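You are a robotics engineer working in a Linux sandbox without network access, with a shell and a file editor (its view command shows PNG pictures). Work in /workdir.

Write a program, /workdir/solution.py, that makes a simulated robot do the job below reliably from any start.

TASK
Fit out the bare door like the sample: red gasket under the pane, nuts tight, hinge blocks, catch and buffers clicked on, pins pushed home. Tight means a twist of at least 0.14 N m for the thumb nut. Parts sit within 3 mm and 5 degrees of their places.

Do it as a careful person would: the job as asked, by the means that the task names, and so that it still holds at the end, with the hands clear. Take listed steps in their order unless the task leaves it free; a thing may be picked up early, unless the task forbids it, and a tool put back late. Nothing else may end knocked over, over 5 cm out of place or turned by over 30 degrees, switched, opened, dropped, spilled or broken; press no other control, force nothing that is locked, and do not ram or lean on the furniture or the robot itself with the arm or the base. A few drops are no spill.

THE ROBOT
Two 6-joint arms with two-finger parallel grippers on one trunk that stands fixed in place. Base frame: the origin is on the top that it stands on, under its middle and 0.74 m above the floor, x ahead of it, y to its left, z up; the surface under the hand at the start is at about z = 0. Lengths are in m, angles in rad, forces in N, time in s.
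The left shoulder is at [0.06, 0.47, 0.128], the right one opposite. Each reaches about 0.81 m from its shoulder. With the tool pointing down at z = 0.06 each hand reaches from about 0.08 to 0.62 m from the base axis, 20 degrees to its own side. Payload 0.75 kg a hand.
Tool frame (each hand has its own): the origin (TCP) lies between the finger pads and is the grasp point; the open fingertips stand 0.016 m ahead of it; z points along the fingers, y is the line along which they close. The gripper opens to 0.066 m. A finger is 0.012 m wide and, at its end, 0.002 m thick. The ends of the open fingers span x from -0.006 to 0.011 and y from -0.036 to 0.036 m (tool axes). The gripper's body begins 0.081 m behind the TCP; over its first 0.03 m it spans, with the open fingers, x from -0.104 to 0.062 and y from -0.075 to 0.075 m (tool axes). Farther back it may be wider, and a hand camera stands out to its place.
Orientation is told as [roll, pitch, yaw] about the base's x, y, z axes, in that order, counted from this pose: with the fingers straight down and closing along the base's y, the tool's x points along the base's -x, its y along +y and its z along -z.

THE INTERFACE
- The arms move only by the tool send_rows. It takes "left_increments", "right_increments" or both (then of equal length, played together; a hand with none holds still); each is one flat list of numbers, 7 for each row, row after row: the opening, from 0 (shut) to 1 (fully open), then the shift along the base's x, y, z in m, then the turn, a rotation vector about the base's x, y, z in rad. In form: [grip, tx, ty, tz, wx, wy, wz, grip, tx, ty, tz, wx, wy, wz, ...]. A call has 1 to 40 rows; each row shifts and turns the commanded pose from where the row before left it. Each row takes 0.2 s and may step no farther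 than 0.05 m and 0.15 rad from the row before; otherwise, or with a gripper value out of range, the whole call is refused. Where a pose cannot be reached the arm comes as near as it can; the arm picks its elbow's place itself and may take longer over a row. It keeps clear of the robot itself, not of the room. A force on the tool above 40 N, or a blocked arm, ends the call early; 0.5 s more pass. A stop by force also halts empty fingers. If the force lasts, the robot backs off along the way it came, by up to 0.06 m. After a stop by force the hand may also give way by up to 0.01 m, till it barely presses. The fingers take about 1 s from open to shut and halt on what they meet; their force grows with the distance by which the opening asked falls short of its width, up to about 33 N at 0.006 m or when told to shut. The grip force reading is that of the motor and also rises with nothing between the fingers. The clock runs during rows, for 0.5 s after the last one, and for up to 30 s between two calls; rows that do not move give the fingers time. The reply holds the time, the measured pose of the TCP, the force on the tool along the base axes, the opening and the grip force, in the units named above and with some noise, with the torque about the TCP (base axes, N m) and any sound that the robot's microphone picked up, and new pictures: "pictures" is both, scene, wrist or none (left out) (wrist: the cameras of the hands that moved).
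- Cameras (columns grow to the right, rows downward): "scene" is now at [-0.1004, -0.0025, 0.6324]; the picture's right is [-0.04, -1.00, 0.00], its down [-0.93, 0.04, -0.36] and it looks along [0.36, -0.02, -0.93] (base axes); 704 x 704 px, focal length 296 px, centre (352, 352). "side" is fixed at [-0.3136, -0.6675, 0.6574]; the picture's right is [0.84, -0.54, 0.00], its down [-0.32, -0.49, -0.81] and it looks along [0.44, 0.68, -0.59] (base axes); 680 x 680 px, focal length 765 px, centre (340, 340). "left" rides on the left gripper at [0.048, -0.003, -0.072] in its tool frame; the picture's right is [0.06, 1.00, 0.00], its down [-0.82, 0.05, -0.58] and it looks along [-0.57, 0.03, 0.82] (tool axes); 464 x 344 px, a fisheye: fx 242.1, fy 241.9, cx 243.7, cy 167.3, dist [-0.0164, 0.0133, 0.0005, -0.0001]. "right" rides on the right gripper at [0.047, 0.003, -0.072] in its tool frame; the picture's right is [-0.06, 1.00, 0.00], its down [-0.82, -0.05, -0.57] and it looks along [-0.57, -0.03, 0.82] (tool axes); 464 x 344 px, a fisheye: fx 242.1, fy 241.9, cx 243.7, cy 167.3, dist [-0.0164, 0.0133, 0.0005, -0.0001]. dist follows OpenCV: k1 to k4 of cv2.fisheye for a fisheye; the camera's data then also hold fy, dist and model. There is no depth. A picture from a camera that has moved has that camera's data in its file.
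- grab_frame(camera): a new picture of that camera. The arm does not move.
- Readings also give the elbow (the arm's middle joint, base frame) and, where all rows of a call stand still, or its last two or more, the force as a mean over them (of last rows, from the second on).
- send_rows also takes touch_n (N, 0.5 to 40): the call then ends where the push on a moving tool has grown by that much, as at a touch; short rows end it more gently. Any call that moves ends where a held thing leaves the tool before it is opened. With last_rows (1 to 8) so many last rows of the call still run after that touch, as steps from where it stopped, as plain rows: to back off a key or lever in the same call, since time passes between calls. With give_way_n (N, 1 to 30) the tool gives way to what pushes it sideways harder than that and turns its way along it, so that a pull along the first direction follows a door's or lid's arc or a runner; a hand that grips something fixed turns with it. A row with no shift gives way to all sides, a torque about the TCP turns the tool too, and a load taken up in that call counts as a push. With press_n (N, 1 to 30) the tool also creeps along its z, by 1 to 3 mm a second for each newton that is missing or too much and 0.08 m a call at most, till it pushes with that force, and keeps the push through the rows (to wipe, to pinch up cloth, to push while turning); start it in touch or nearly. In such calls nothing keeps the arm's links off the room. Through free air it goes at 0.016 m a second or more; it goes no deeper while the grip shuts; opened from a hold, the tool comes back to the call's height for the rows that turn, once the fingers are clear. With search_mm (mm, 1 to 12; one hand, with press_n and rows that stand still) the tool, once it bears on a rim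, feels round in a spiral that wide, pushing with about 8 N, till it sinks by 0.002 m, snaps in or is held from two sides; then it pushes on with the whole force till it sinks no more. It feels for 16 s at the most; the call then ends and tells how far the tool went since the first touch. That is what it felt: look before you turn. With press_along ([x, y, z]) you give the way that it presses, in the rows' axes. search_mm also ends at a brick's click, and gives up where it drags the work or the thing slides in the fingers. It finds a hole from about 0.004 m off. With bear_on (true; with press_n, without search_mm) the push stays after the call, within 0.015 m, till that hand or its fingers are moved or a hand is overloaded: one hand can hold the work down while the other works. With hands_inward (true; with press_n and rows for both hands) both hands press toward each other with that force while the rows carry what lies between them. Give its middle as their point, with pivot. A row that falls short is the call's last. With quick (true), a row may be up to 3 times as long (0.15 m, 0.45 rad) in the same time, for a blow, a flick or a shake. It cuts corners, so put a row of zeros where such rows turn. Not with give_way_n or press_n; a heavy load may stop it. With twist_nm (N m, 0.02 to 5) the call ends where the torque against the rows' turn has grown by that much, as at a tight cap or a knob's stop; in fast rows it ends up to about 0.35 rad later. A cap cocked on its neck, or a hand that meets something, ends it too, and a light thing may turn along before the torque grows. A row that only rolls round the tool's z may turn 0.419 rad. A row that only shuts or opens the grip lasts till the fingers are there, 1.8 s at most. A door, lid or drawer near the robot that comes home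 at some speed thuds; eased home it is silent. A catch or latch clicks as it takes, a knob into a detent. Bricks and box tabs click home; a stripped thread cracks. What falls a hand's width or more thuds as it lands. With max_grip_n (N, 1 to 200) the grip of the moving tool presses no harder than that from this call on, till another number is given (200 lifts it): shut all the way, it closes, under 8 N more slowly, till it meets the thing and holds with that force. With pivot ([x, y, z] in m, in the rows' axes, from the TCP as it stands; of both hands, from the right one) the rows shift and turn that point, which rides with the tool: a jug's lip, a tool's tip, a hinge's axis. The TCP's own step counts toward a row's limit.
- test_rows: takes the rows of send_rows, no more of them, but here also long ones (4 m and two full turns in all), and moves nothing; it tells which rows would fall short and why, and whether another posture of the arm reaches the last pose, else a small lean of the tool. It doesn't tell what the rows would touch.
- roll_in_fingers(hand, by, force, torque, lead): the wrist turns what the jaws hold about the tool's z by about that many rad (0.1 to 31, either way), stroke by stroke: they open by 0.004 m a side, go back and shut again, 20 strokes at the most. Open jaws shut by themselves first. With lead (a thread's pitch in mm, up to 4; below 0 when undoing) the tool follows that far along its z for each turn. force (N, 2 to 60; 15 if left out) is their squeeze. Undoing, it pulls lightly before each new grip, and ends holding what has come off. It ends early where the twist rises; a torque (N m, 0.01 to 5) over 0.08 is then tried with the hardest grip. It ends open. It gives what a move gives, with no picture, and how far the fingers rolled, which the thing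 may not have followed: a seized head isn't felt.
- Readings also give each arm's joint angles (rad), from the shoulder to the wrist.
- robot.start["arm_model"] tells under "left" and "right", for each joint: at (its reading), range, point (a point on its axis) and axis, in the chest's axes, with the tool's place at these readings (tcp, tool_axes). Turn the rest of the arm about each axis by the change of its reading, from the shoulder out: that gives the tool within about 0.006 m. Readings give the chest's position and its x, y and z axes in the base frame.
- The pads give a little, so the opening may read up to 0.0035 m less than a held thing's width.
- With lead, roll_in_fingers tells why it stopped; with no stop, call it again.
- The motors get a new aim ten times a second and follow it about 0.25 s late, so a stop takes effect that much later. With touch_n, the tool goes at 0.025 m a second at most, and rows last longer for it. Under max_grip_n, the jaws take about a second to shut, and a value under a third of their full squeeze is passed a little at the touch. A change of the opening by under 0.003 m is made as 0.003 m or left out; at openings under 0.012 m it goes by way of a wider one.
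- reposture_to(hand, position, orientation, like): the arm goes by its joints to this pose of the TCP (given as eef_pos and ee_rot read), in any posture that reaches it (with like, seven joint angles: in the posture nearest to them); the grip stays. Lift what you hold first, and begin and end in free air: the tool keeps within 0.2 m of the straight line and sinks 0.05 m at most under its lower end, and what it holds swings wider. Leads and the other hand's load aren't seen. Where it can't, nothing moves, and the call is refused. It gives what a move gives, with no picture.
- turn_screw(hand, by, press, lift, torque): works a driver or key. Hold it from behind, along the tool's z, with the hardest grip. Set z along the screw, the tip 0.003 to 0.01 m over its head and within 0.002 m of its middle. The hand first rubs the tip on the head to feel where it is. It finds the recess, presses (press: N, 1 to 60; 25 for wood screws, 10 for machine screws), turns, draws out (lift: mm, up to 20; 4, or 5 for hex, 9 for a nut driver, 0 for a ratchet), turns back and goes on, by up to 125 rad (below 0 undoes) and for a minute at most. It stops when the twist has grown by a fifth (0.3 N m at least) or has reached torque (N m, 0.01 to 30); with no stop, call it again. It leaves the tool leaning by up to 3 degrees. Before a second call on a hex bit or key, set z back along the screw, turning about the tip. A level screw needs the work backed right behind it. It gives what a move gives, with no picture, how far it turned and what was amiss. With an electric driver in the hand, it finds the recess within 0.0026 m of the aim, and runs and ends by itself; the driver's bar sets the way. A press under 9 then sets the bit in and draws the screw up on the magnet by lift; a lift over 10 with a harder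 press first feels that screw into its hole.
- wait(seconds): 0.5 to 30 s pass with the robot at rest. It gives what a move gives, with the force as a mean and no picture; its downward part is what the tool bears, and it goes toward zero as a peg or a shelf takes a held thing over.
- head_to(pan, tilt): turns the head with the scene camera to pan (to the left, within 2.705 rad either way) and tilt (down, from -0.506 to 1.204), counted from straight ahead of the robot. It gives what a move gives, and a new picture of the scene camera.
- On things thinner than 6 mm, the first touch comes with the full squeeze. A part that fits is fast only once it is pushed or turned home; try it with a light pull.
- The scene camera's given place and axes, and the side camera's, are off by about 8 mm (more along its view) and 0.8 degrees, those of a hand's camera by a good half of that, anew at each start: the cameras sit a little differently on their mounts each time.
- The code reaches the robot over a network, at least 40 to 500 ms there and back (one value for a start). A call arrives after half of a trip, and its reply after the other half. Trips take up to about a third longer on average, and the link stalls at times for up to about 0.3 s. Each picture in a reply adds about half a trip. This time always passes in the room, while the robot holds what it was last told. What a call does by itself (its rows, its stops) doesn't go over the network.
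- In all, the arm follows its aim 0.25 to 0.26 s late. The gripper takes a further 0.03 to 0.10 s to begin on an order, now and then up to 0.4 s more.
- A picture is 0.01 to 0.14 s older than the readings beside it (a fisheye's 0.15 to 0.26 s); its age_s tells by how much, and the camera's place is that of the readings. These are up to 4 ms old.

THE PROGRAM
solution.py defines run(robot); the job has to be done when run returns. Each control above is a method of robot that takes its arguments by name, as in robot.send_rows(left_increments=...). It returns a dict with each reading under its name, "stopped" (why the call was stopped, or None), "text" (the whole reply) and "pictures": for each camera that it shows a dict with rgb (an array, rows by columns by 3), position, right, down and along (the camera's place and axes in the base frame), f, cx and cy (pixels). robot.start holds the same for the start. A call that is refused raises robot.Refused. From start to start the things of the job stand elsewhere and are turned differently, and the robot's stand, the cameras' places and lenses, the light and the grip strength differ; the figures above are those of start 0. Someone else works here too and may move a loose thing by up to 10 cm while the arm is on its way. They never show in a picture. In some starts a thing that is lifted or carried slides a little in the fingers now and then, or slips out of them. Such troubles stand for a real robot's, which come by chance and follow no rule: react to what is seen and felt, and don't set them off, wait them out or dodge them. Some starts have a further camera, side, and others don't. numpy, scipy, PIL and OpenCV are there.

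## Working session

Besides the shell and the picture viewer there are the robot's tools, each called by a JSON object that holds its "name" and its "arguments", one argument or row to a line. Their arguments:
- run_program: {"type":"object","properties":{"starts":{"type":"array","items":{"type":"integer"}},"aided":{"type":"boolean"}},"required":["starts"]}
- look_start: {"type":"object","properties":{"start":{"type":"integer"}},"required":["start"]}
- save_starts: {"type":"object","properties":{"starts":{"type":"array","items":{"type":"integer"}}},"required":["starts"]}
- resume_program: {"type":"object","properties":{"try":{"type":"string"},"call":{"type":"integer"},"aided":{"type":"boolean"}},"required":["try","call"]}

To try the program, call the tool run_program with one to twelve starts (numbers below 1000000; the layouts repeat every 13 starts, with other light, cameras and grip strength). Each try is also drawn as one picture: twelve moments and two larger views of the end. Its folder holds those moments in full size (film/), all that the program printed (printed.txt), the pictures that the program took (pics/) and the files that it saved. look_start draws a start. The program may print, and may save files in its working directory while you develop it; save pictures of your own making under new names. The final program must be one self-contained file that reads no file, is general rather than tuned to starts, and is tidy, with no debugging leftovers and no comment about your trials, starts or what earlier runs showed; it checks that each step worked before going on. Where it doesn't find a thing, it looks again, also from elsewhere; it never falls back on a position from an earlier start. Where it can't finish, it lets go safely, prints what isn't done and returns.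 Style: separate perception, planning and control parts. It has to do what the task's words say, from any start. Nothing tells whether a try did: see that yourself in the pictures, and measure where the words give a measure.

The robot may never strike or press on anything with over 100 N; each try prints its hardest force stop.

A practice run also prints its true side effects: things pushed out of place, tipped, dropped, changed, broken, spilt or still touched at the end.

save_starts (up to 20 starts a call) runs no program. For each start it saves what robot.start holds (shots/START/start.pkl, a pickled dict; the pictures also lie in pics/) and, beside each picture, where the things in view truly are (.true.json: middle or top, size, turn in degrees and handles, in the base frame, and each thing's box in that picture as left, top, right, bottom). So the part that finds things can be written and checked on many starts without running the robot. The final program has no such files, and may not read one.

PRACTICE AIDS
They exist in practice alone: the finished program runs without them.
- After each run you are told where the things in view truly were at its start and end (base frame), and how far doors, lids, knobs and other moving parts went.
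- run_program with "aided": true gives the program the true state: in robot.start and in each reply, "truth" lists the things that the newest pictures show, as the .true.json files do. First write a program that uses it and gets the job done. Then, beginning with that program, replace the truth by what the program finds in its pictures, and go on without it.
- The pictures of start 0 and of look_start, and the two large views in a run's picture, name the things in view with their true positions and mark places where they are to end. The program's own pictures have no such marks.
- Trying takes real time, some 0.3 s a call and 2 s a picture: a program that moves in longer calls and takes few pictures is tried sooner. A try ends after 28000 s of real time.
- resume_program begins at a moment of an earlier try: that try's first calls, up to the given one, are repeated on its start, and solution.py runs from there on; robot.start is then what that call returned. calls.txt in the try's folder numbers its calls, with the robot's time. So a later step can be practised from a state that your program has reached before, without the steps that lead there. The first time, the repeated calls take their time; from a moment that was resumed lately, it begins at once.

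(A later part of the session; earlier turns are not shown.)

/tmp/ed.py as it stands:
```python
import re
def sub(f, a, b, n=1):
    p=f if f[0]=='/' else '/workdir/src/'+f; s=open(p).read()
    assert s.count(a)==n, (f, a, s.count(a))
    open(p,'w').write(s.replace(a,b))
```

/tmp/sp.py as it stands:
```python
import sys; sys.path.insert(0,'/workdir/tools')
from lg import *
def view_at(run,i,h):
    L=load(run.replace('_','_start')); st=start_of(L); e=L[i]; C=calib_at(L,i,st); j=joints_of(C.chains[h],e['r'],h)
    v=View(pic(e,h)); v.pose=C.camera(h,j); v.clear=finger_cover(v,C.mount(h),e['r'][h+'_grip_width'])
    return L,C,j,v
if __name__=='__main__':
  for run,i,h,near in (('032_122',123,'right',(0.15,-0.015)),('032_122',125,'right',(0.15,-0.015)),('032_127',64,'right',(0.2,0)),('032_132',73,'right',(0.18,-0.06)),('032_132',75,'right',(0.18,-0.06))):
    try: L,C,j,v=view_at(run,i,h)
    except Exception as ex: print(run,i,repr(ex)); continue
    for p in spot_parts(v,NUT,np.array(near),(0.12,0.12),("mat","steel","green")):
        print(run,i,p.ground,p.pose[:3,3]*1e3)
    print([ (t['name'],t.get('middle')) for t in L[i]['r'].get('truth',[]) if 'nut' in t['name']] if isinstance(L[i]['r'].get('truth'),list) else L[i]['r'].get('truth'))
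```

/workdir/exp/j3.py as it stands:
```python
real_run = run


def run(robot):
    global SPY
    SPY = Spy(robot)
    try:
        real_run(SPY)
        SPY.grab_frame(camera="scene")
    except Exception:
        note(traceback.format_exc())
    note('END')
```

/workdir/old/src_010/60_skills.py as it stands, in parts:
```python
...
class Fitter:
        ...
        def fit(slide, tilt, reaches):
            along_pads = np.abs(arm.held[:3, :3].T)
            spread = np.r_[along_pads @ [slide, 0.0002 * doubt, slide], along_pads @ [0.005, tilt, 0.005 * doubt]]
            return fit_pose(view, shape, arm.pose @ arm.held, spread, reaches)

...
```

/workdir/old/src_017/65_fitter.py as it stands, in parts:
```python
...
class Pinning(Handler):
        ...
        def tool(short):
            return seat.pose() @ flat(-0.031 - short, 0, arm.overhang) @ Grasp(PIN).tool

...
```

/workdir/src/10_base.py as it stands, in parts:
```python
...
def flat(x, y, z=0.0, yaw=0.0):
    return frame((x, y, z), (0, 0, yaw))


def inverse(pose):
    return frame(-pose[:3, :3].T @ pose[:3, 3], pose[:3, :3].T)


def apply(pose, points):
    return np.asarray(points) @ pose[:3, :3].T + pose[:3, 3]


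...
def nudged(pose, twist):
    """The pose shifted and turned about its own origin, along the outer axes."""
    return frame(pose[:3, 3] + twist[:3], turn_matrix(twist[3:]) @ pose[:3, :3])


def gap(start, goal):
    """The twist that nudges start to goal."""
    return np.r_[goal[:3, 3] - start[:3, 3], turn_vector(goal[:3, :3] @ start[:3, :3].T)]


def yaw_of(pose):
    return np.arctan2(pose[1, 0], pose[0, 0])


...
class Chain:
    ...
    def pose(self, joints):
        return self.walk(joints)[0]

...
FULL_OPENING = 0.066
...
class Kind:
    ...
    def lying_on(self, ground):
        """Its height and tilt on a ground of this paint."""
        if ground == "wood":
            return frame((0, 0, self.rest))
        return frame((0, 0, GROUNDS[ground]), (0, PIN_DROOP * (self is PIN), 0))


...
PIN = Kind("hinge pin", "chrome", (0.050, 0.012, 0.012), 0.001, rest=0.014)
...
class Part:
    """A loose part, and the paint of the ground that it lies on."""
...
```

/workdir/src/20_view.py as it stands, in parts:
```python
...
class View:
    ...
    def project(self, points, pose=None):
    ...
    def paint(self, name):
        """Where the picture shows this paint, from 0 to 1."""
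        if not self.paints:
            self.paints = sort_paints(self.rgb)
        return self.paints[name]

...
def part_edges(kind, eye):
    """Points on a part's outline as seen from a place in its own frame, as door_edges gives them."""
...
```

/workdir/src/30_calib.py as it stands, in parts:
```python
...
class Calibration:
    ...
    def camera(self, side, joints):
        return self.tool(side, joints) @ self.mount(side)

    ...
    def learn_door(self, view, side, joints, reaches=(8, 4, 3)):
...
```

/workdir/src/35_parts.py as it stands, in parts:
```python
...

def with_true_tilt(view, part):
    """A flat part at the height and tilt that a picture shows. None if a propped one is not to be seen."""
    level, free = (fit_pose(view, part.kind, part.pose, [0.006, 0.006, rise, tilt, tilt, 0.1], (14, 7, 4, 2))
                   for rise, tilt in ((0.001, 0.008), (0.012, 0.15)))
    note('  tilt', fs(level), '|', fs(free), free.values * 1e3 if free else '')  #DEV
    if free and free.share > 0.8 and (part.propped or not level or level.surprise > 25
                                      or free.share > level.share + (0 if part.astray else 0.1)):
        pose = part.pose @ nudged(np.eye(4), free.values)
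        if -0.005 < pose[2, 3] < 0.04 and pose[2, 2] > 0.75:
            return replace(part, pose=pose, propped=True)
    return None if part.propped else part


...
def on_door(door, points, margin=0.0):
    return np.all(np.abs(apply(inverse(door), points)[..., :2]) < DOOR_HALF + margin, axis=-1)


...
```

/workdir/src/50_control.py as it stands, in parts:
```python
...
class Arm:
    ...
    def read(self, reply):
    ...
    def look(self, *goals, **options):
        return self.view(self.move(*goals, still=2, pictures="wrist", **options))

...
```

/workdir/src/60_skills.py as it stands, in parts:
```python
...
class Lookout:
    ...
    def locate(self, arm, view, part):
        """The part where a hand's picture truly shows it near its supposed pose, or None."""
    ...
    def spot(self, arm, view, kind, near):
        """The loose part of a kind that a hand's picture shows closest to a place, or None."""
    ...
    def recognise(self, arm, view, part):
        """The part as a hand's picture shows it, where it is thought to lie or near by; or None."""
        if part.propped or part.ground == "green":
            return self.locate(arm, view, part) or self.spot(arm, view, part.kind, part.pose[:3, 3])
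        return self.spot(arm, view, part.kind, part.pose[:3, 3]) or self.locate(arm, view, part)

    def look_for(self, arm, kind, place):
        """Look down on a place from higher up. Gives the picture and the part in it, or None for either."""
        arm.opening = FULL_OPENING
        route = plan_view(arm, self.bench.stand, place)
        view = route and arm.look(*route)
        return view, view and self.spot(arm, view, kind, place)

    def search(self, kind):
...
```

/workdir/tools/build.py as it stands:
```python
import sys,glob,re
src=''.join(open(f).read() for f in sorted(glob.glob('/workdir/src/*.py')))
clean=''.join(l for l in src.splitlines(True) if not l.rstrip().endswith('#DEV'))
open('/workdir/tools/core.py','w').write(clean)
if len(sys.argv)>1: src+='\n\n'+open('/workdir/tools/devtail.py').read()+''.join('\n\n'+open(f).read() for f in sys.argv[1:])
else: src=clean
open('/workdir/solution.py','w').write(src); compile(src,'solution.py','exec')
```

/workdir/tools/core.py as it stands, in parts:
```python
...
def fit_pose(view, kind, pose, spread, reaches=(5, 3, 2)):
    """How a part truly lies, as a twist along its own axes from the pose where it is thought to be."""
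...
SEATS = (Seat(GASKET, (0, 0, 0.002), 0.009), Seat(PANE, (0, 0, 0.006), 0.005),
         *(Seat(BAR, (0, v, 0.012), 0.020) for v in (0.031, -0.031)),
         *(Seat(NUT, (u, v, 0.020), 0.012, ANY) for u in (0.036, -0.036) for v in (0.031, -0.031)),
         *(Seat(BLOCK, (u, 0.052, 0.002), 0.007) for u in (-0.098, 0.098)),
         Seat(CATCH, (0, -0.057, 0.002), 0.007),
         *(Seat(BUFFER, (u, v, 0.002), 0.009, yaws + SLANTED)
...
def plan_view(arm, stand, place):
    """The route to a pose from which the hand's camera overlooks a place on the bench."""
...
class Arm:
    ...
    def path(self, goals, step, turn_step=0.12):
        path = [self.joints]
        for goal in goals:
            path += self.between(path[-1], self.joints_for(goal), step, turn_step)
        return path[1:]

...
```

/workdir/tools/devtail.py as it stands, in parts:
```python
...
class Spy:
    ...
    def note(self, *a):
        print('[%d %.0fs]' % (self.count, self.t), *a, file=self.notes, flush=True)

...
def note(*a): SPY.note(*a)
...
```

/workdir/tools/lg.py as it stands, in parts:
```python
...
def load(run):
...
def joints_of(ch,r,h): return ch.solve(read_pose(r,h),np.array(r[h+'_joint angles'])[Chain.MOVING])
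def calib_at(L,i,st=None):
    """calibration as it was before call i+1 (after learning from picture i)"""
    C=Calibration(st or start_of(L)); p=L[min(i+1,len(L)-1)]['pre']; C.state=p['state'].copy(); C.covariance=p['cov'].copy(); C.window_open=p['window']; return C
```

```bash
cd /workdir; cat > /tmp/t3.py <<'E'
import sys, time; sys.path.insert(0,'/tmp')
from sp import *
ims=[]
L=load('036_start159')
e=L[1001]; C=calib_at(L,1000); j=joints_of(C.chains['right'],L[1000]['r'],'right'); held=L[1000]['pre']['held']['right'][1]
ly=C.tool('right',j)@held; P=flat(*ly[:2,3],0,yaw_of(ly))@PIN.lying_on('green')
print('in door', (inverse(C.door)@P)[:3,3]*1e3, yaw_of(inverse(C.door)@P))
for i,h in ((1007,'left'),(1009,'left')):
    L,C,j,v=view_at('036_159',i,h)
    im=v.rgb[...,::-1].astype(np.uint8).copy(); k=5
    c=v.project(apply(P,[(0.02,0,0)]))[0].astype(int); r=50
    def crop(x): return cv2.resize(np.pad(x,((r,r),(r,r),(0,0)))[c[1]:c[1]+2*r,c[0]:c[0]+2*r].astype(np.uint8),None,fx=k,fy=k,interpolation=cv2.INTER_CUBIC)
    a=crop(im); b=crop(np.dstack([v.paint('chrome')]*3)*255)
    best=None; t0=time.time()
    for along in (0,-0.005,0.005):
     for across in (-0.012,-0.008,-0.004,0,0.004,0.008,0.012):
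      for turn in (-0.15,0,0.15):
        S=P@flat(0.02+along,across,0,turn)@flat(-0.02,0)
        f=fit_pose(v,PIN,S,[0.004,0.004,0.0005,0.005,0.005,0.1],(6,3,2))
        if f:
            Q=S@nudged(np.eye(4),f.values)
            print(i,along,across,turn,'share %.2f'%f.share,f.support.sum(),np.round(gap(np.eye(4),inverse(P)@Q)*1e3,1))
            if best is None or f.share>best[0]: best=(f.share,Q)
    print(time.time()-t0)
    for Q,col in ((P,(0,0,255)),)+(((best[1],(255,0,0)),) if best else ()):
      pts=part_edges(PIN,apply(inverse(Q),v.pose[:3,3]))[0]
      for p in (v.project(apply(Q,pts))-c+r+0.5)*k: cv2.circle(a,tuple(p.astype(int)),1,col,-1)
    ims.append(np.vstack([a,b]))
cv2.imwrite('/workdir/view/a.png',np.hstack(ims))
E
./py /tmp/t3.py; sed -n 285,345p src/65_fitter.py
```

```text
in door [ 41.9   3.4  12.0] -2.8903414002722774
1007 0 0 -0.15 share 0.82 136 [-1.3  7.3  0.2 -0.0  0.1 -9.9]
1007 0 0 0.15 share 0.83 138 [-1.2  7.3  0.2 -0.1  0.2 -8.4]
1007 0 0.004 -0.15 share 0.82 136 [ -1.3   7.3   0.3   0.0   0.1 -10.0]
1007 0 0.004 0 share 0.82 136 [-1.2  7.3  0.2  0.0  0.2 -9.9]
1007 0 0.004 0.15 share 0.82 136 [-1.2  7.3  0.2 -0.0  0.2 -9.5]
1007 0 0.008 -0.15 share 0.82 136 [ -1.2   7.3   0.2   0.1   0.1 -10.3]
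1007 0 0.008 0 share 0.82 135 [ -1.3   7.3   0.2   0.0   0.1 -10.2]
1007 0 0.008 0.15 share 0.82 136 [-1.3  7.3  0.2 -0.2  0.2 -9.4]
1007 0 0.012 -0.15 share 0.28 46 [   0.6   17.7    0.0   -0.1   -0.2 -273.9]
1007 0 0.012 0 share 0.33 55 [-1.6  7.6 -0.0  0.1 -0.1 96.6]
1007 0 0.012 0.15 share 0.35 59 [ -1.6   7.5  -0.0   0.0   0.0 114.7]
1007 -0.005 0 -0.15 share 0.81 133 [-1.8  7.3  0.2 -0.0  0.1 -9.9]
1007 -0.005 0 0.15 share 0.82 134 [-1.2  7.3  0.2 -0.1  0.2 -8.9]
1007 -0.005 0.004 -0.15 share 0.82 134 [ -1.8   7.3   0.2   0.0   0.1 -10.4]
1007 -0.005 0.004 0 share 0.82 134 [-1.4  7.3  0.2  0.0  0.2 -9.9]
1007 -0.005 0.004 0.15 share 0.73 119 [-3.4  7.3 -0.1 -0.0 -0.3 -8.7]
1007 -0.005 0.008 -0.15 share 0.82 134 [ -1.5   7.3   0.2   0.1   0.2 -10.4]
1007 -0.005 0.008 0 share 0.74 122 [-2.8  7.3 -0.0  0.1 -0.2 -9.5]
1007 -0.005 0.008 0.15 share 0.70 115 [ -4.4   7.4  -0.1  -0.2  -0.3 -10.0]
1007 -0.005 0.012 -0.15 share 0.38 62 [-6.3  7.9  0.0  0.1 -0.1 -6.0]
1007 -0.005 0.012 0 share 0.39 64 [-6.1  8.0 -0.1  0.0 -0.1 88.7]
1007 -0.005 0.012 0.15 share 0.41 68 [ -6.0   7.9  -0.1   0.0  -0.3 108.1]
1007 0.005 0 -0.15 share 0.16 27 [  5.1   5.8  -0.0  -0.0  -0.0 -35.9]
1007 0.005 0.004 -0.15 share 0.61 101 [  1.2   7.3   0.1   0.0   0.1 -10.0]
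1007 0.005 0.004 0 share 0.56 93 [ 3.4  7.3  0.1  0.0  0.2 -9.2]
1007 0.005 0.004 0.15 share 0.82 136 [-1.1  7.3  0.2 -0.0  0.1 -9.3]
1007 0.005 0.008 -0.15 share 0.57 94 [  3.0   7.3   0.1   0.1   0.1 -10.2]
1007 0.005 0.008 0 share 0.59 98 [ 2.3  7.3  0.1  0.0  0.1 -9.6]
1007 0.005 0.008 0.15 share 0.57 94 [ 2.3  7.3  0.1 -0.2  0.1 -9.5]
1007 0.005 0.012 -0.15 share 0.30 49 [   0.6   18.1    0.1   -0.0   -0.1 -284.2]
1007 0.005 0.012 0 share 0.33 55 [  5.5   8.9  -0.0  -0.1   0.1 138.0]
1007 0.005 0.012 0.15 share 0.33 56 [  3.9   8.6  -0.0   0.0  -0.1 138.1]
2.5462124347686768
1009 0 0 -0.15 share 0.81 136 [ -0.7   8.2   0.1  -0.0   0.3 -20.4]
1009 0 0 0.15 share 0.83 139 [ -0.6   7.8   0.1  -0.1   0.1 -14.2]
1009 0 0.004 -0.15 share 0.82 137 [ -0.7   8.2   0.1   0.0   0.2 -20.4]
1009 0 0.004 0 share 0.82 137 [ -0.7   8.2   0.1   0.0   0.3 -20.2]
1009 0 0.004 0.15 share 0.82 137 [ -0.7   8.2   0.1  -0.0   0.3 -19.6]
1009 0 0.008 -0.15 share 0.80 133 [ -0.6   8.6   0.1   0.1   0.2 -27.4]
1009 0 0.008 0 share 0.82 137 [ -0.7   8.2   0.1   0.0   0.3 -20.4]
1009 0 0.008 0.15 share 0.82 137 [ -0.7   8.2   0.1   0.0   0.3 -19.7]
1009 0 0.012 -0.15 share 0.80 133 [ -0.6   8.9   0.1   0.1   0.1 -32.4]
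1009 0 0.012 0 share 0.81 135 [ -0.6   8.7   0.1   0.1   0.2 -29.2]
1009 0 0.012 0.15 share 0.80 134 [ -0.6   8.4   0.1   0.1   0.3 -22.8]
1009 -0.005 0 -0.15 share 0.83 137 [ -0.6   7.9   0.1  -0.0   0.2 -16.5]
1009 -0.005 0 0.15 share 0.83 138 [ -0.6   7.8   0.1  -0.1   0.1 -14.2]
1009 -0.005 0.004 -0.15 share 0.83 137 [ -0.6   8.2   0.1   0.0   0.4 -21.2]
1009 -0.005 0.004 0 share 0.83 137 [ -0.6   8.2   0.1   0.0   0.4 -20.7]
1009 -0.005 0.004 0.15 share 0.83 137 [ -0.7   8.2   0.1  -0.0   0.4 -19.9]
1009 -0.005 0.008 -0.15 share 0.83 137 [ -0.6   8.2   0.1   0.1   0.3 -21.5]
1009 -0.005 0.008 0 share 0.82 136 [ -0.6   8.2   0.1   0.0   0.3 -20.4]
1009 -0.005 0.008 0.15 share 0.83 137 [ -0.7   8.2   0.1   0.0   0.3 -20.2]
1009 -0.005 0.012 -0.15 share 0.81 133 [ -0.6   8.9   0.1   0.1   0.2 -32.8]
1009 -0.005 0.012 0 share 0.81 133 [ -0.6   8.8   0.1   0.1   0.2 -31.5]
1009 -0.005 0.012 0.15 share 0.78 130 [ -0.6   8.9   0.1   0.1   0.2 -33.4]
1009 0.005 0 -0.15 share 0.82 138 [ -0.7   8.2   0.1  -0.0   0.2 -20.8]
1009 0.005 0 0.15 share 0.83 139 [ -0.6   7.8   0.1  -0.1   0.0 -14.1]
1009 0.005 0.004 -0.15 share 0.79 132 [ -0.6   8.6   0.1   0.0   0.1 -28.4]
1009 0.005 0.004 0 share 0.82 137 [ -0.7   8.2   0.1   0.0   0.2 -20.2]
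1009 0.005 0.004 0.15 share 0.83 139 [ -0.6   7.9   0.1  -0.1   0.1 -15.1]
1009 0.005 0.008 -0.15 share 0.78 130 [ -0.6   9.0   0.1   0.1   0.1 -35.3]
1009 0.005 0.008 0 share 0.82 137 [ -0.6   8.2   0.1   0.0   0.2 -20.0]
1009 0.005 0.008 0.15 share 0.83 138 [ -0.7   8.2   0.1   0.0   0.2 -19.8]
1009 0.005 0.012 -0.15 share 0.78 130 [ -0.6   9.0   0.1   0.1   0.1 -35.3]
1009 0.005 0.012 0 share 0.59 98 [  4.6   9.2   0.0   0.1   0.1 -44.6]
1009 0.005 0.012 0.15 share 0.59 98 [  4.6   9.0   0.0   0.1   0.1 -39.5]
2.5980892181396484
        for again in (False, True):
            if again:
                view = self.lookout.look_at_door(arm, self.lookout.over_door(arm, 0, 0.03, 0.1, -0.7))
            pose = self.calibration.door @ seat.pose()
            fit = fit_pose(view, seat.kind, pose, [0.002, 0.002, 0.002, 0.03, 0.03, 0.03], (8, 4, 2))
            note('  SEATED', fs(fit), fit.values * 1e3 if fit else '')  #DEV
            if fit and fit.share > 0.55 and fit.gaps <= 1 and self.beds(seat.kind, fit.values):
                return
        pose = pose @ nudged(np.eye(4), fit.values if fit else np.zeros(6))
        raise Lost("it does not lie in its place", Part(seat.kind, pose, "steel", propped=True))


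class Clicking(Handler):
    """The hinge blocks, the catch and the buffers."""

    def snaps(self, arm, forces):
        """Press down, harder each time, until a snap is heard."""
        for force in forces:
            if self.rig.heard("snap"):
                break
            arm.press(force)
            note('  press', force, 'z %.1f' % (1e3 * arm.pose[2, 3]), 'F', arm.force)  #DEV
        arm.press(1)
        return self.rig.heard("snap")

    def put(self, arm, seat):
        pose = self.present(arm, seat, (0, 0, 0.018))
        self.enter(arm, seat, pose)
        self.snaps(arm, (15, 21))
        note('  relaxed', self.short_of(arm, pose) * 1e3, 'F', arm.force)  #DEV
        self.release(arm, 0.007)

    def finish(self, arm, seat):
        """If it has not snapped on yet, press it from above with shut fingers."""
        self.look_over(arm, seat)
        if not self.rig.heard("snap"):
            top = apply(self.calibration.door @ seat.pose(), (0, 0, seat.kind.size[2] + arm.overhang))
            goal = hand_pose(*top, yaw_of(arm.pose @ FINGERS_DOWN)) @ frame(-FINGERTIPS)
            arm.opening = 0
            arm.move(raised(goal, 0.015), step=0.012)
            snapped = arm.touch(raised(goal, 0.002)) and self.snaps(arm, (21, 26, 30))
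            note('  pressed from above', snapped, arm.miss(goal) * 1e3)  #DEV
            arm.move(*arm.rising(), step=0.015)
            if not snapped:
                raise Lost("it does not snap on", Part(seat.kind, self.calibration.door @ seat.pose(), "steel"))


class Screwing(Handler):
    """The thumb nuts. Twists are counted beyond the drag of the wrist and of the thread."""

    TIGHT, AMPLE = 0.14, 0.2    # N m; weak fingers slip before the twist is ample, and then try several times
    TURNS = 6                   # about as many lie between the thread's start and the glazing bar
    OPENING, DEPTH, MOST_LIFT = 0.034, 0.0054, 0.005

    def __init__(self, rig, lookout):
        super().__init__(rig, lookout)
        self.stroke = None      # the least and the greatest roll of the wrist
        self.turned, self.drags, self.twists, self.stiff = 0.0, [0.07], [], False
        self.lift = 0.0         # how much higher the fingers are held since they have met the glazing bar

    def put(self, arm, seat):
```

View /workdir/view/a.png

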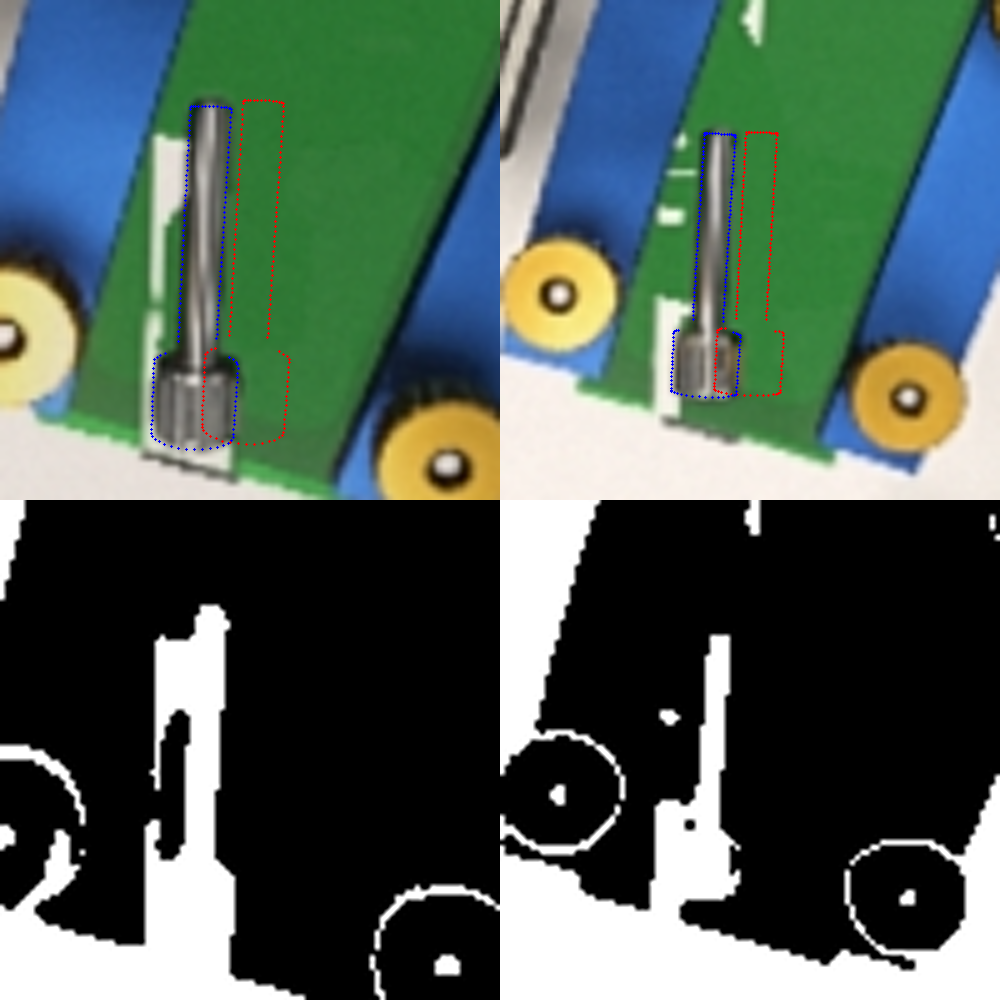

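```bash
cd /workdir; cat > /tmp/e1.py <<'E'
exec(open('/tmp/ed.py').read())
sub('35_parts.py', '''def with_true_tilt(view, part):''', '''def with_true_place(view, part):
    """A part where its outline fits a picture best, within a centimetre or so. None if it fits nowhere."""
    shifts = product((-0.005, 0, 0.005), np.linspace(-0.012, 0.012, 7), [0], (-0.15, 0.15))
    starts = [part.pose @ flat(*shift) for shift in shifts]
    fits = [fit_pose(view, part.kind, pose, [0.004, 0.004, 0.0005, 0.005, 0.005, 0.1], (6, 3, 2)) for pose in starts]
    shares = [fit.share if fit else 0 for fit in fits]
    best = np.argmax(shares)
    note('  true place %.2f' % shares[best])  #DEV
    if shares[best] < 0.65:
        return None
    pose = starts[best] @ nudged(np.eye(4), fits[best].values)
    return replace(part, pose=flat(*pose[:2, 3], 0, yaw_of(pose)) @ part.kind.lying_on(part.ground))


def with_true_tilt(view, part):''')
sub('60_skills.py', '''        if part.propped or part.ground == "green":
            return self.locate(arm, view, part) or self.spot(arm, view, part.kind, part.pose[:3, 3])
        return self.spot(arm, view, part.kind, part.pose[:3, 3]) or self.locate(arm, view, part)
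''', '''        if not (part.propped or part.ground == "green"):
            return self.spot(arm, view, part.kind, part.pose[:3, 3]) or self.locate(arm, view, part)
        found = self.locate(arm, view, part) or self.spot(arm, view, part.kind, part.pose[:3, 3])
        if found or part.propped:
            return found
        part = with_true_place(view, part)      # the glare on the pane may run into it
        return part and self.locate(arm, view, part)
''')
sub('60_skills.py', '''        """Look down on a place from higher up. Gives the picture and the part in it, or None for either."""
        arm.opening = FULL_OPENING
        route = plan_view(arm, self.bench.stand, place)
        view = route and arm.look(*route)
        return view, view and self.spot(arm, view, kind, place)
''', '''        """Look down on a place from higher up; on the door, which mirrors the lamps, from several sides.

        Gives the picture and the part in it, or None for both."""
        arm.opening = FULL_OPENING
        for ahead in (0, 0.045, -0.045) if on_door(self.calibration.door, place) else (0,):
            route = plan_view(arm, self.bench.stand, place + [ahead, 0, 0])
            view = route and arm.look(*route)
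            part = view and self.spot(arm, view, kind, place)
            if part:
                return view, part
        return None, None
''')
E
./py /tmp/e1.py; python3 tools/build.py; ./py tools/lint.py
cat > /tmp/t4.py <<'E'
import sys, time; sys.path.insert(0,'/tmp')
from sp import *
L=load('036_start159')
e=L[1001]; C=calib_at(L,1000); j=joints_of(C.chains['right'],L[1000]['r'],'right'); held=L[1000]['pre']['held']['right'][1]
ly=C.tool('right',j)@held; P=flat(*ly[:2,3],0,yaw_of(ly))@PIN.lying_on('green')
class LO(Lookout):
    def __init__(s,C):
        s.calibration=C; s.rig=type('R',(),{'done':SEATS[:15]})
for i,h in ((1007,'left'),(1009,'left')):
    L,C,j,v=view_at('036_159',i,h)
    arm=type('A',(),{'side':h,'joints':j})
    d0=C.door; c0=C.camera(h,j); t=time.time()
    p=LO(C).recognise(arm,v,Part(PIN,P,'green'))
    print(i,p and np.round(gap(P,p.pose)*1e3,1), time.time()-t, np.round(gap(c0,C.camera(h,j))*1e3,1))
    L,C,j,v=view_at('036_159',i,h)
    f=C.learn_door(v,h,j,(16,8,4,3)); print('door view shifts camera by', np.round(gap(inverse(d0)@c0,inverse(C.door)@C.camera(h,j))*1e3,1), f and f.share)
E
./py /tmp/t4.py; cat src/50_control.py
```

```text
unused: ['run']
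long lines: []
1007 [ -7.3  -1.2  -0.0  -0.0  -0.0 -10.1] 1.9994730949401855 [-0.0 -0.0 -0.3  0.3 -0.1  0.0]
door view shifts camera by [-0.2  0.0  0.1 -0.9  0.8  4.2] 0.8865979381443299
1009 [ -8.2  -0.7   0.0  -0.0   0.0 -20.6] 2.2491519451141357 [-0.0 -0.0 -0.1  0.1 -0.0  0.0]
door view shifts camera by [ 0.2  0.5  0.1  0.4  0.3  3.4] 0.9952830188679245


# ======================================================================================================
# Control: the arms
# ======================================================================================================

class Arm:
    """Brings one hand to true poses: it takes up the joints' play and corrects by the readings."""

    PLAY = 1e-3 * np.array([4.2, 11.7, 7.5, 1.5, 1.5, 5.4])
    SAG = 1e-3 * np.array([0, -14, -12, 0, 0, 0])
    FINE = [1, 3, 4, 5]     # the joints that make small moves well; the others move in jerks
    STILL = np.zeros(6)

    def __init__(self, rig, side):
        self.rig, self.side, self.calibration = rig, side, rig.calibration
        self.chain = rig.calibration.chains[side]
        self.joints, self.slack, self.lag, self.opening = None, np.zeros(6), np.zeros(6), FULL_OPENING
        self.grasp = self.held = None   # how it holds a part, and that part's pose in the tool frame
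        self.overhang = 0.0             # how much farther the fingertips reach than they seem to
        self.axis = -UP                 # the tool's z as commanded; only turns about it leave the other joints still
        self.mirror = np.sign(self.chain.axes[5] @ self.chain.tool[:3, 2])
        self.read(rig.robot.start)

    def read(self, reply):
        near = np.array(reply[self.side + "_joint angles"])[Chain.MOVING]
        joints = self.chain.solve(read_pose(reply, self.side), near)
        if self.joints is not None and np.abs(joints - self.joints).max() > 0.002:
            self.calibration.travelled(self.side, joints - self.joints)
        self.joints, self.width = joints, reply[self.side + "_grip_width"]
        self.force = np.array(reply[self.side + "_contact_force"])
        self.torque = np.array(reply[self.side + "_ft_torque"])

    @property
    def pose(self):
        return self.calibration.tool(self.side, self.joints)

    @property
    def roll(self):
        """The last joint's angle, counted the way in which a nut is tightened."""
        return self.mirror * self.joints[5]

    def heading(self, place):
        offset = place - self.chain.shoulder
        return np.arctan2(offset[1], offset[0])

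    def swung(self, pose, place):
        """The pose taken to another place without a roll of the wrist."""
        return frame(place, turn_matrix(UP * wrap(self.heading(place) - self.heading(pose[:3, 3]))) @ pose[:3, :3])

    def joints_for(self, goal):
        heading = self.heading(goal[:3, 3])
        near = [self.mirror * heading, 0.2, 1.5, 0, 1.4, self.mirror * wrap(heading - yaw_of(goal @ FINGERS_DOWN))]
        return self.calibration.joints_for(self.side, goal, np.array(near))

    def between(self, first, last, step, turn_step=0.12):
        """Joint readings, without the first, along a line that bends only to go round the shoulder or the mast."""
        poses = [self.chain.pose(joints) for joints in (first, last)]
        x, y, z = np.transpose([pose[:3, 3] - self.chain.shoulder for pose in poses])
        radii, headings, change = np.hypot(x, y), np.arctan2(y, x), last - first
        turn = abs(change[0] - change[5]) + abs(change[3]) + abs(change[1] + change[2] + change[4])
        count = int(np.ceil(max(length(gap(*poses)[:3]) / step, turn / min(turn_step, 8 * step), 1)))
        rooms, across = np.array([mast_clearance(pose) for pose in poses]), length(gap(*poses)[:2])
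        path = []
        for share in np.arange(1, count) / count:
            shares, sweep = np.array([1 - share, share]), np.ptp(headings) / np.pi
            chord = np.sinc(sweep) / np.sum(shares * np.sinc(shares * sweep) / radii)
            radius, heading = np.clip(chord, min(*radii, 0.22), max(radii)), shares @ headings
            place = self.chain.shoulder + [radius * np.cos(heading), radius * np.sin(heading), shares @ z]
            joints = first + share * change
            pose = frame(place, self.chain.pose(joints)[:3, :3])
            room = min(0.05, *(rooms + 0.3 * across * shares[::-1])) - 0.003
            for _ in range(8):
                pose[:2, 3] += unit(place[:2]) * max(room - mast_clearance(pose), 0)
            path.append(self.chain.solve(pose, joints))
        return path + [last]

    def path(self, goals, step, turn_step=0.12):
        path = [self.joints]
        for goal in goals:
            path += self.between(path[-1], self.joints_for(goal), step, turn_step)
        return path[1:]

    def rows_along(self, path):
        """The rows that lead the joints along the path, and the slack that each leaves in them."""
        joints, slack = self.joints, self.slack
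        pose, rows, slacks = self.chain.pose(joints + slack + self.SAG), [], []
        for target in path:
            slack = np.clip(slack + self.PLAY * (target - joints) / 4e-4, -self.PLAY, self.PLAY)
            joints, command = target, self.chain.pose(target + slack + self.SAG)
            twist = gap(pose, command)
            pieces = int(max(length(twist[:3]) / 0.049, length(twist[3:]) / 0.148)) + 1
            rows += [twist / pieces] * pieces
            slacks += [slack] * pieces
            pose = command
        return rows, slacks

    def increments(self, rows, opening):
        share = np.clip(opening / FULL_OPENING, 0, 1)
        return {self.side + "_increments": [float(value) for row in rows for value in (share, *row)]}

    def can_play(self, rows, opening):
        """Whether the arm gets through these rows without meeting its limits or the robot."""
        try:
            return "fall short" not in self.rig.robot.test_rows(**self.increments(rows, opening))["text"]
        except self.rig.robot.Refused:
            return False

    def can_follow(self, goals, opening):
        for step in (0.04, 0.06, 0.1, 0.2):
            path = self.path(goals, step, 8 * step)
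            if len(path) <= 40:
                break
        poses = [self.chain.pose(joints) for joints in [self.joints] + path]
        return self.can_play([gap(a, b) for a, b in zip(poses, poses[1:])], opening)

    def can_move(self, goal):
        """Whether the arm gets to a nearby goal, with the play of its joints taken up."""
        return self.can_play(self.rows_along(self.path([goal], 0.015))[0], self.opening)

    def lifted(self, height):
        """The hand's pose at no less than a height: drawn back along its fingers, or as there is room."""
        here = self.pose
        if here[2, 3] >= height:
            return here
        if length(here[:2, 2]) < 0.1 and mast_clearance(here) > 0.09:
            return hover(here, height)
        above = raised(here, height - here[2, 3])
        asides = [0.04 * np.r_[unit(here[:2, 3] - post), 0] for post in (0, self.chain.shoulder[:2])]
        poses = [hover(here, height), above] + [frame(aside) @ above for aside in asides]
        return next((pose for pose in poses if self.can_move(pose)), poses[0])

    def rising(self, height=CARRY_Z):
        """The way up to a height. It begins straight up, and the shorter so the more the hand leans."""
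        here = self.pose
        return [raised(here, 0.015 if length(here[:2, 2]) < 0.1 else 0.004), self.lifted(height)]

    def leave_mast(self):
        """Take the lifted hand to where it has room to turn."""
        here = self.pose
        away = frame((*0.05 * unit(here[:2, 3]), 0)) @ here
        if here[2, 3] > 0.06 and mast_clearance(here) < 0.09 and self.can_move(away):
            self.move(away, step=0.015)

    def can_roll(self, angle):
        return self.can_play(self.roll_rows(angle, 0.4), self.opening)

    def send(self, rows, **options):
        reply = self.rig.call("send_rows", **self.increments(rows, self.opening), **options)
        if not reply["stopped"]:
            for row in rows:
                self.axis = turn_matrix(row[3:]) @ self.axis
        elif "twist_nm" not in options:
            self.axis = self.chain.pose(self.joints + self.SAG)[:3, 2]
        return reply

    def follow(self, path, still=0, pictures=None):
        path = np.clip(path, *self.chain.limits)
        rows, slacks = self.rows_along(path)
        rows = rows + [self.STILL] * still
        for first in range(0, len(rows), 40):
            last = first + 40 >= len(rows)
            reply = self.send(rows[first:first + 40], **({"pictures": pictures} if pictures and last else {}))
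            self.slack = slacks[:first + 40][-1]
            if reply["stopped"]:
                raise Trouble(f"the {self.side} hand was stopped: {reply['stopped']}")
        self.lag = path[-1] - self.joints
        if length(gap(self.chain.pose(self.joints), self.chain.pose(path[-1]))[:3]) > 0.03:
            raise Trouble(f"the {self.side} hand falls short")
        return reply

    def move(self, *goals, step=0.035, **options):
        return self.follow(self.path(goals, step), **options)

    def miss(self, goal, point=(0, 0, TIP)):
        """How far a point of the tool is from where the goal has it, and the turn that is missing."""
        return np.r_[apply(goal, point) - apply(self.pose, point), gap(self.pose, goal)[3:]]

    def fine_turns(self, shift, yaw, point):
        """The fine joints' turns that shift a point of the tool and turn it about the upright; the lean caused."""
        pose, jacobian = self.chain.walk(self.joints)
        rates = np.vstack([jacobian[:3] + np.cross(jacobian[3:].T, pose[:3, :3] @ point).T, jacobian[5]])
        change = np.zeros(6)
        change[self.FINE] = np.linalg.solve(rates[:, self.FINE], np.r_[shift, yaw])
        return change, jacobian[3:5] @ change

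    def aim(self, goal, point, back):
        """Stand off the goal by a small shift, so that the fine joints alone can bring the point there."""
        for _ in range(3):
            off = self.joints_for(goal) + self.fine_turns(back, 0, point)[0]
            self.follow(self.between(self.joints, off, 0.01), still=1)
            miss = self.miss(goal, point)
            lean = miss[3:5] - self.fine_turns(miss[:3], miss[5], point)[1]
            if length(lean) < 0.012 and length(miss[:3] + back) < 0.6 * length(back):
                return

    def steer(self, point, *goals):
        """Bring a point of the tool through nearby goals with the fine joints alone."""
        path = [self.joints]
        for goal in goals:
            miss = self.miss(goal, point)
            joints = self.joints + self.fine_turns(miss[:3], miss[5], point)[0]
            count = int(np.abs(joints - path[-1])[[1, 4]].max() / 0.009) + 1
            path += list(np.linspace(path[-1], joints, count + 1)[1:])
        return self.follow(path[1:], still=1)

    def descend(self, point, goal):
        """Lower a point of the tool to the goal in short steps. False if it is held up well above it."""
        height, owed = -self.miss(goal, point)[2], 0.0
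        for _ in range(7):
            aim = height - 0.006 if height > 0.009 else 0.0
            self.steer(point, raised(goal, aim))
            height = -self.miss(goal, point)[2]
            owed += height - aim
            note('    descend %.1f' % (height * 1e3), 'F', self.force)  #DEV
            held_up = height > aim and self.force[2] > (5 if owed > 0.01 else 12)
            if -0.0015 < height < 0.001 or held_up or owed > 0.02:
                break
        return height < 0.004

    def sink(self, point, goal):
        """Lower a point of the tool in gentle dips till it is below the goal. False if it is held up on the way."""
        radius = length(self.pose[:2, 3] - self.chain.shoulder[:2])
        dip = np.clip(0.0035 * (radius / 0.35) ** 2, 0.003, 0.007)
        heights, excess = [-self.miss(goal, point)[2]], 0.0
        while heights[-1] > 0:
            self.steer(point, raised(goal, heights[-1] - dip))
            heights.append(-self.miss(goal, point)[2])
            share = (heights[-2] - heights[-1]) / dip
            excess = excess + self.lag * np.eye(6)[1] if share < 0.7 else 0.0
            note('    dip %.1f: %.2f' % (dip * 1e3, share), self.miss(goal, point)[:3] * -1e3, 'F', self.force)  #DEV
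            if (share < 0.35 and len(heights) > 2) or self.force[2] > 20:
                break
        self.slack = self.slack + excess
        return heights[-1] <= 0

    def ease_off(self):
        """Take back what the hand presses with after sink."""
        self.follow([self.joints])

    def touch(self, goal):
        """Set the shut fingers down on what lies at the goal."""
        self.aim(goal, FINGERTIPS, 0.005 * UP)
        return not self.sink(FINGERTIPS, raised(goal, -0.005))

    def roll_rows(self, angle, step):
        count = int(abs(angle) / step) + 1
        return [np.r_[0, 0, 0, self.axis * angle / count]] * count

    def roll_to(self, roll, step=0.41, still=0, **options):
        """Turn the last joint alone."""
        angle = roll - self.roll
        self.slack = np.r_[self.slack[:5], self.mirror * np.sign(angle) * self.PLAY[5]]
        return self.send(self.roll_rows(angle, step) + [self.STILL] * still, **options)

    def find_axis(self, roll):
        """Roll by about half a turn in free air, and learn the commanded axis from how the wrist sways."""
        joints, angle = self.joints, roll - self.roll
        self.roll_to(roll, still=1)
        across = np.linalg.svd(self.axis[None])[2][1:].T
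        rates = np.linalg.inv(self.chain.walk(joints)[1])[3:5, 3:]
        sway = rates @ np.cross(self.axis, ((turn_matrix(self.axis * angle) - np.eye(3)) @ across).T).T
        error = across @ np.linalg.solve(sway, (self.joints - joints)[3:5])
        note('  axis error', error * 1e3, 'sway', (self.joints - joints) * 1e3)  #DEV
        self.axis = unit(self.axis + turn_matrix(self.axis * angle) @ error)

    def press(self, force, along=-UP, rows=8, aside=STILL, **options):
        """Creep along a direction until the hand pushes with this force, and make a small twist aside meanwhile."""
        rows = [aside / 2] * 2 + [self.STILL] * (rows - 2)
        return self.send(rows, press_n=force, press_along=[float(x) for x in along], **options)

    def grip(self, opening):
        self.opening = opening
        return self.send([self.STILL])

    def view(self, reply=None):
        """What the hand's camera shows, in a reply or now."""
        reply = reply or self.rig.robot.grab_frame(camera=self.side)
        view = View(reply["pictures"][self.side])
        view.pose = self.calibration.camera(self.side, self.joints)
        view.clear = finger_cover(view, self.calibration.mount(self.side), self.width)
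        return view.without_foot(self.chain.foot)

    def look(self, *goals, **options):
        return self.view(self.move(*goals, still=2, pictures="wrist", **options))

    @property
    def parking(self):
        side = np.sign(self.chain.shoulder[1])
        return hand_pose(0.30, 0.62 * side, 0.2, 0.5 * side)

    def park(self):
        """Lift the hand and take it out of the way of the other hand and of the head's camera."""
        here, side = self.pose, np.sign(self.chain.shoulder[1])
        if length(gap(here, self.parking)[:3]) > 0.05:
            beside = [self.swung(here, np.array([0.2, 0.24 * side, 0.18]))] if here[1, 3] * side < 0.2 else []
            self.move(self.lifted(0.11), *beside, self.parking, step=0.045)


class Rig:
    """The robot, with all that is known of where its hands and the door are."""

    def __init__(self, robot):
        self.robot = robot
        self.calibration = Calibration(robot.start)
        self.arms = [Arm(self, side) for side in ("right", "left")]
        self.sounds, self.done = [], []

    def other(self, arm):
        return self.arms[1 - self.arms.index(arm)]

    def heard(self, sound):
        return any(sound in str(sounds) for sounds in self.sounds)

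    def call(self, control, **arguments):
        try:
            reply = getattr(self.robot, control)(**arguments)
        except self.robot.Refused as refusal:
            raise Trouble(f"a move was refused: {refusal}") from refusal
        for arm in self.arms:
            arm.read(reply)
        if reply.get("heard"):
            self.sounds.append(reply["heard"])
        return reply
```

```bash
cd /workdir; cp -r src old/src_037; python3 tools/build.py exp/j3.py; ./py -c "import ast;ast.parse(open('solution.py').read());print('ok')"; df -h /workdir | tail -1
```

```text
ok
/dev/vda        252G   13G   70G  15% /
```

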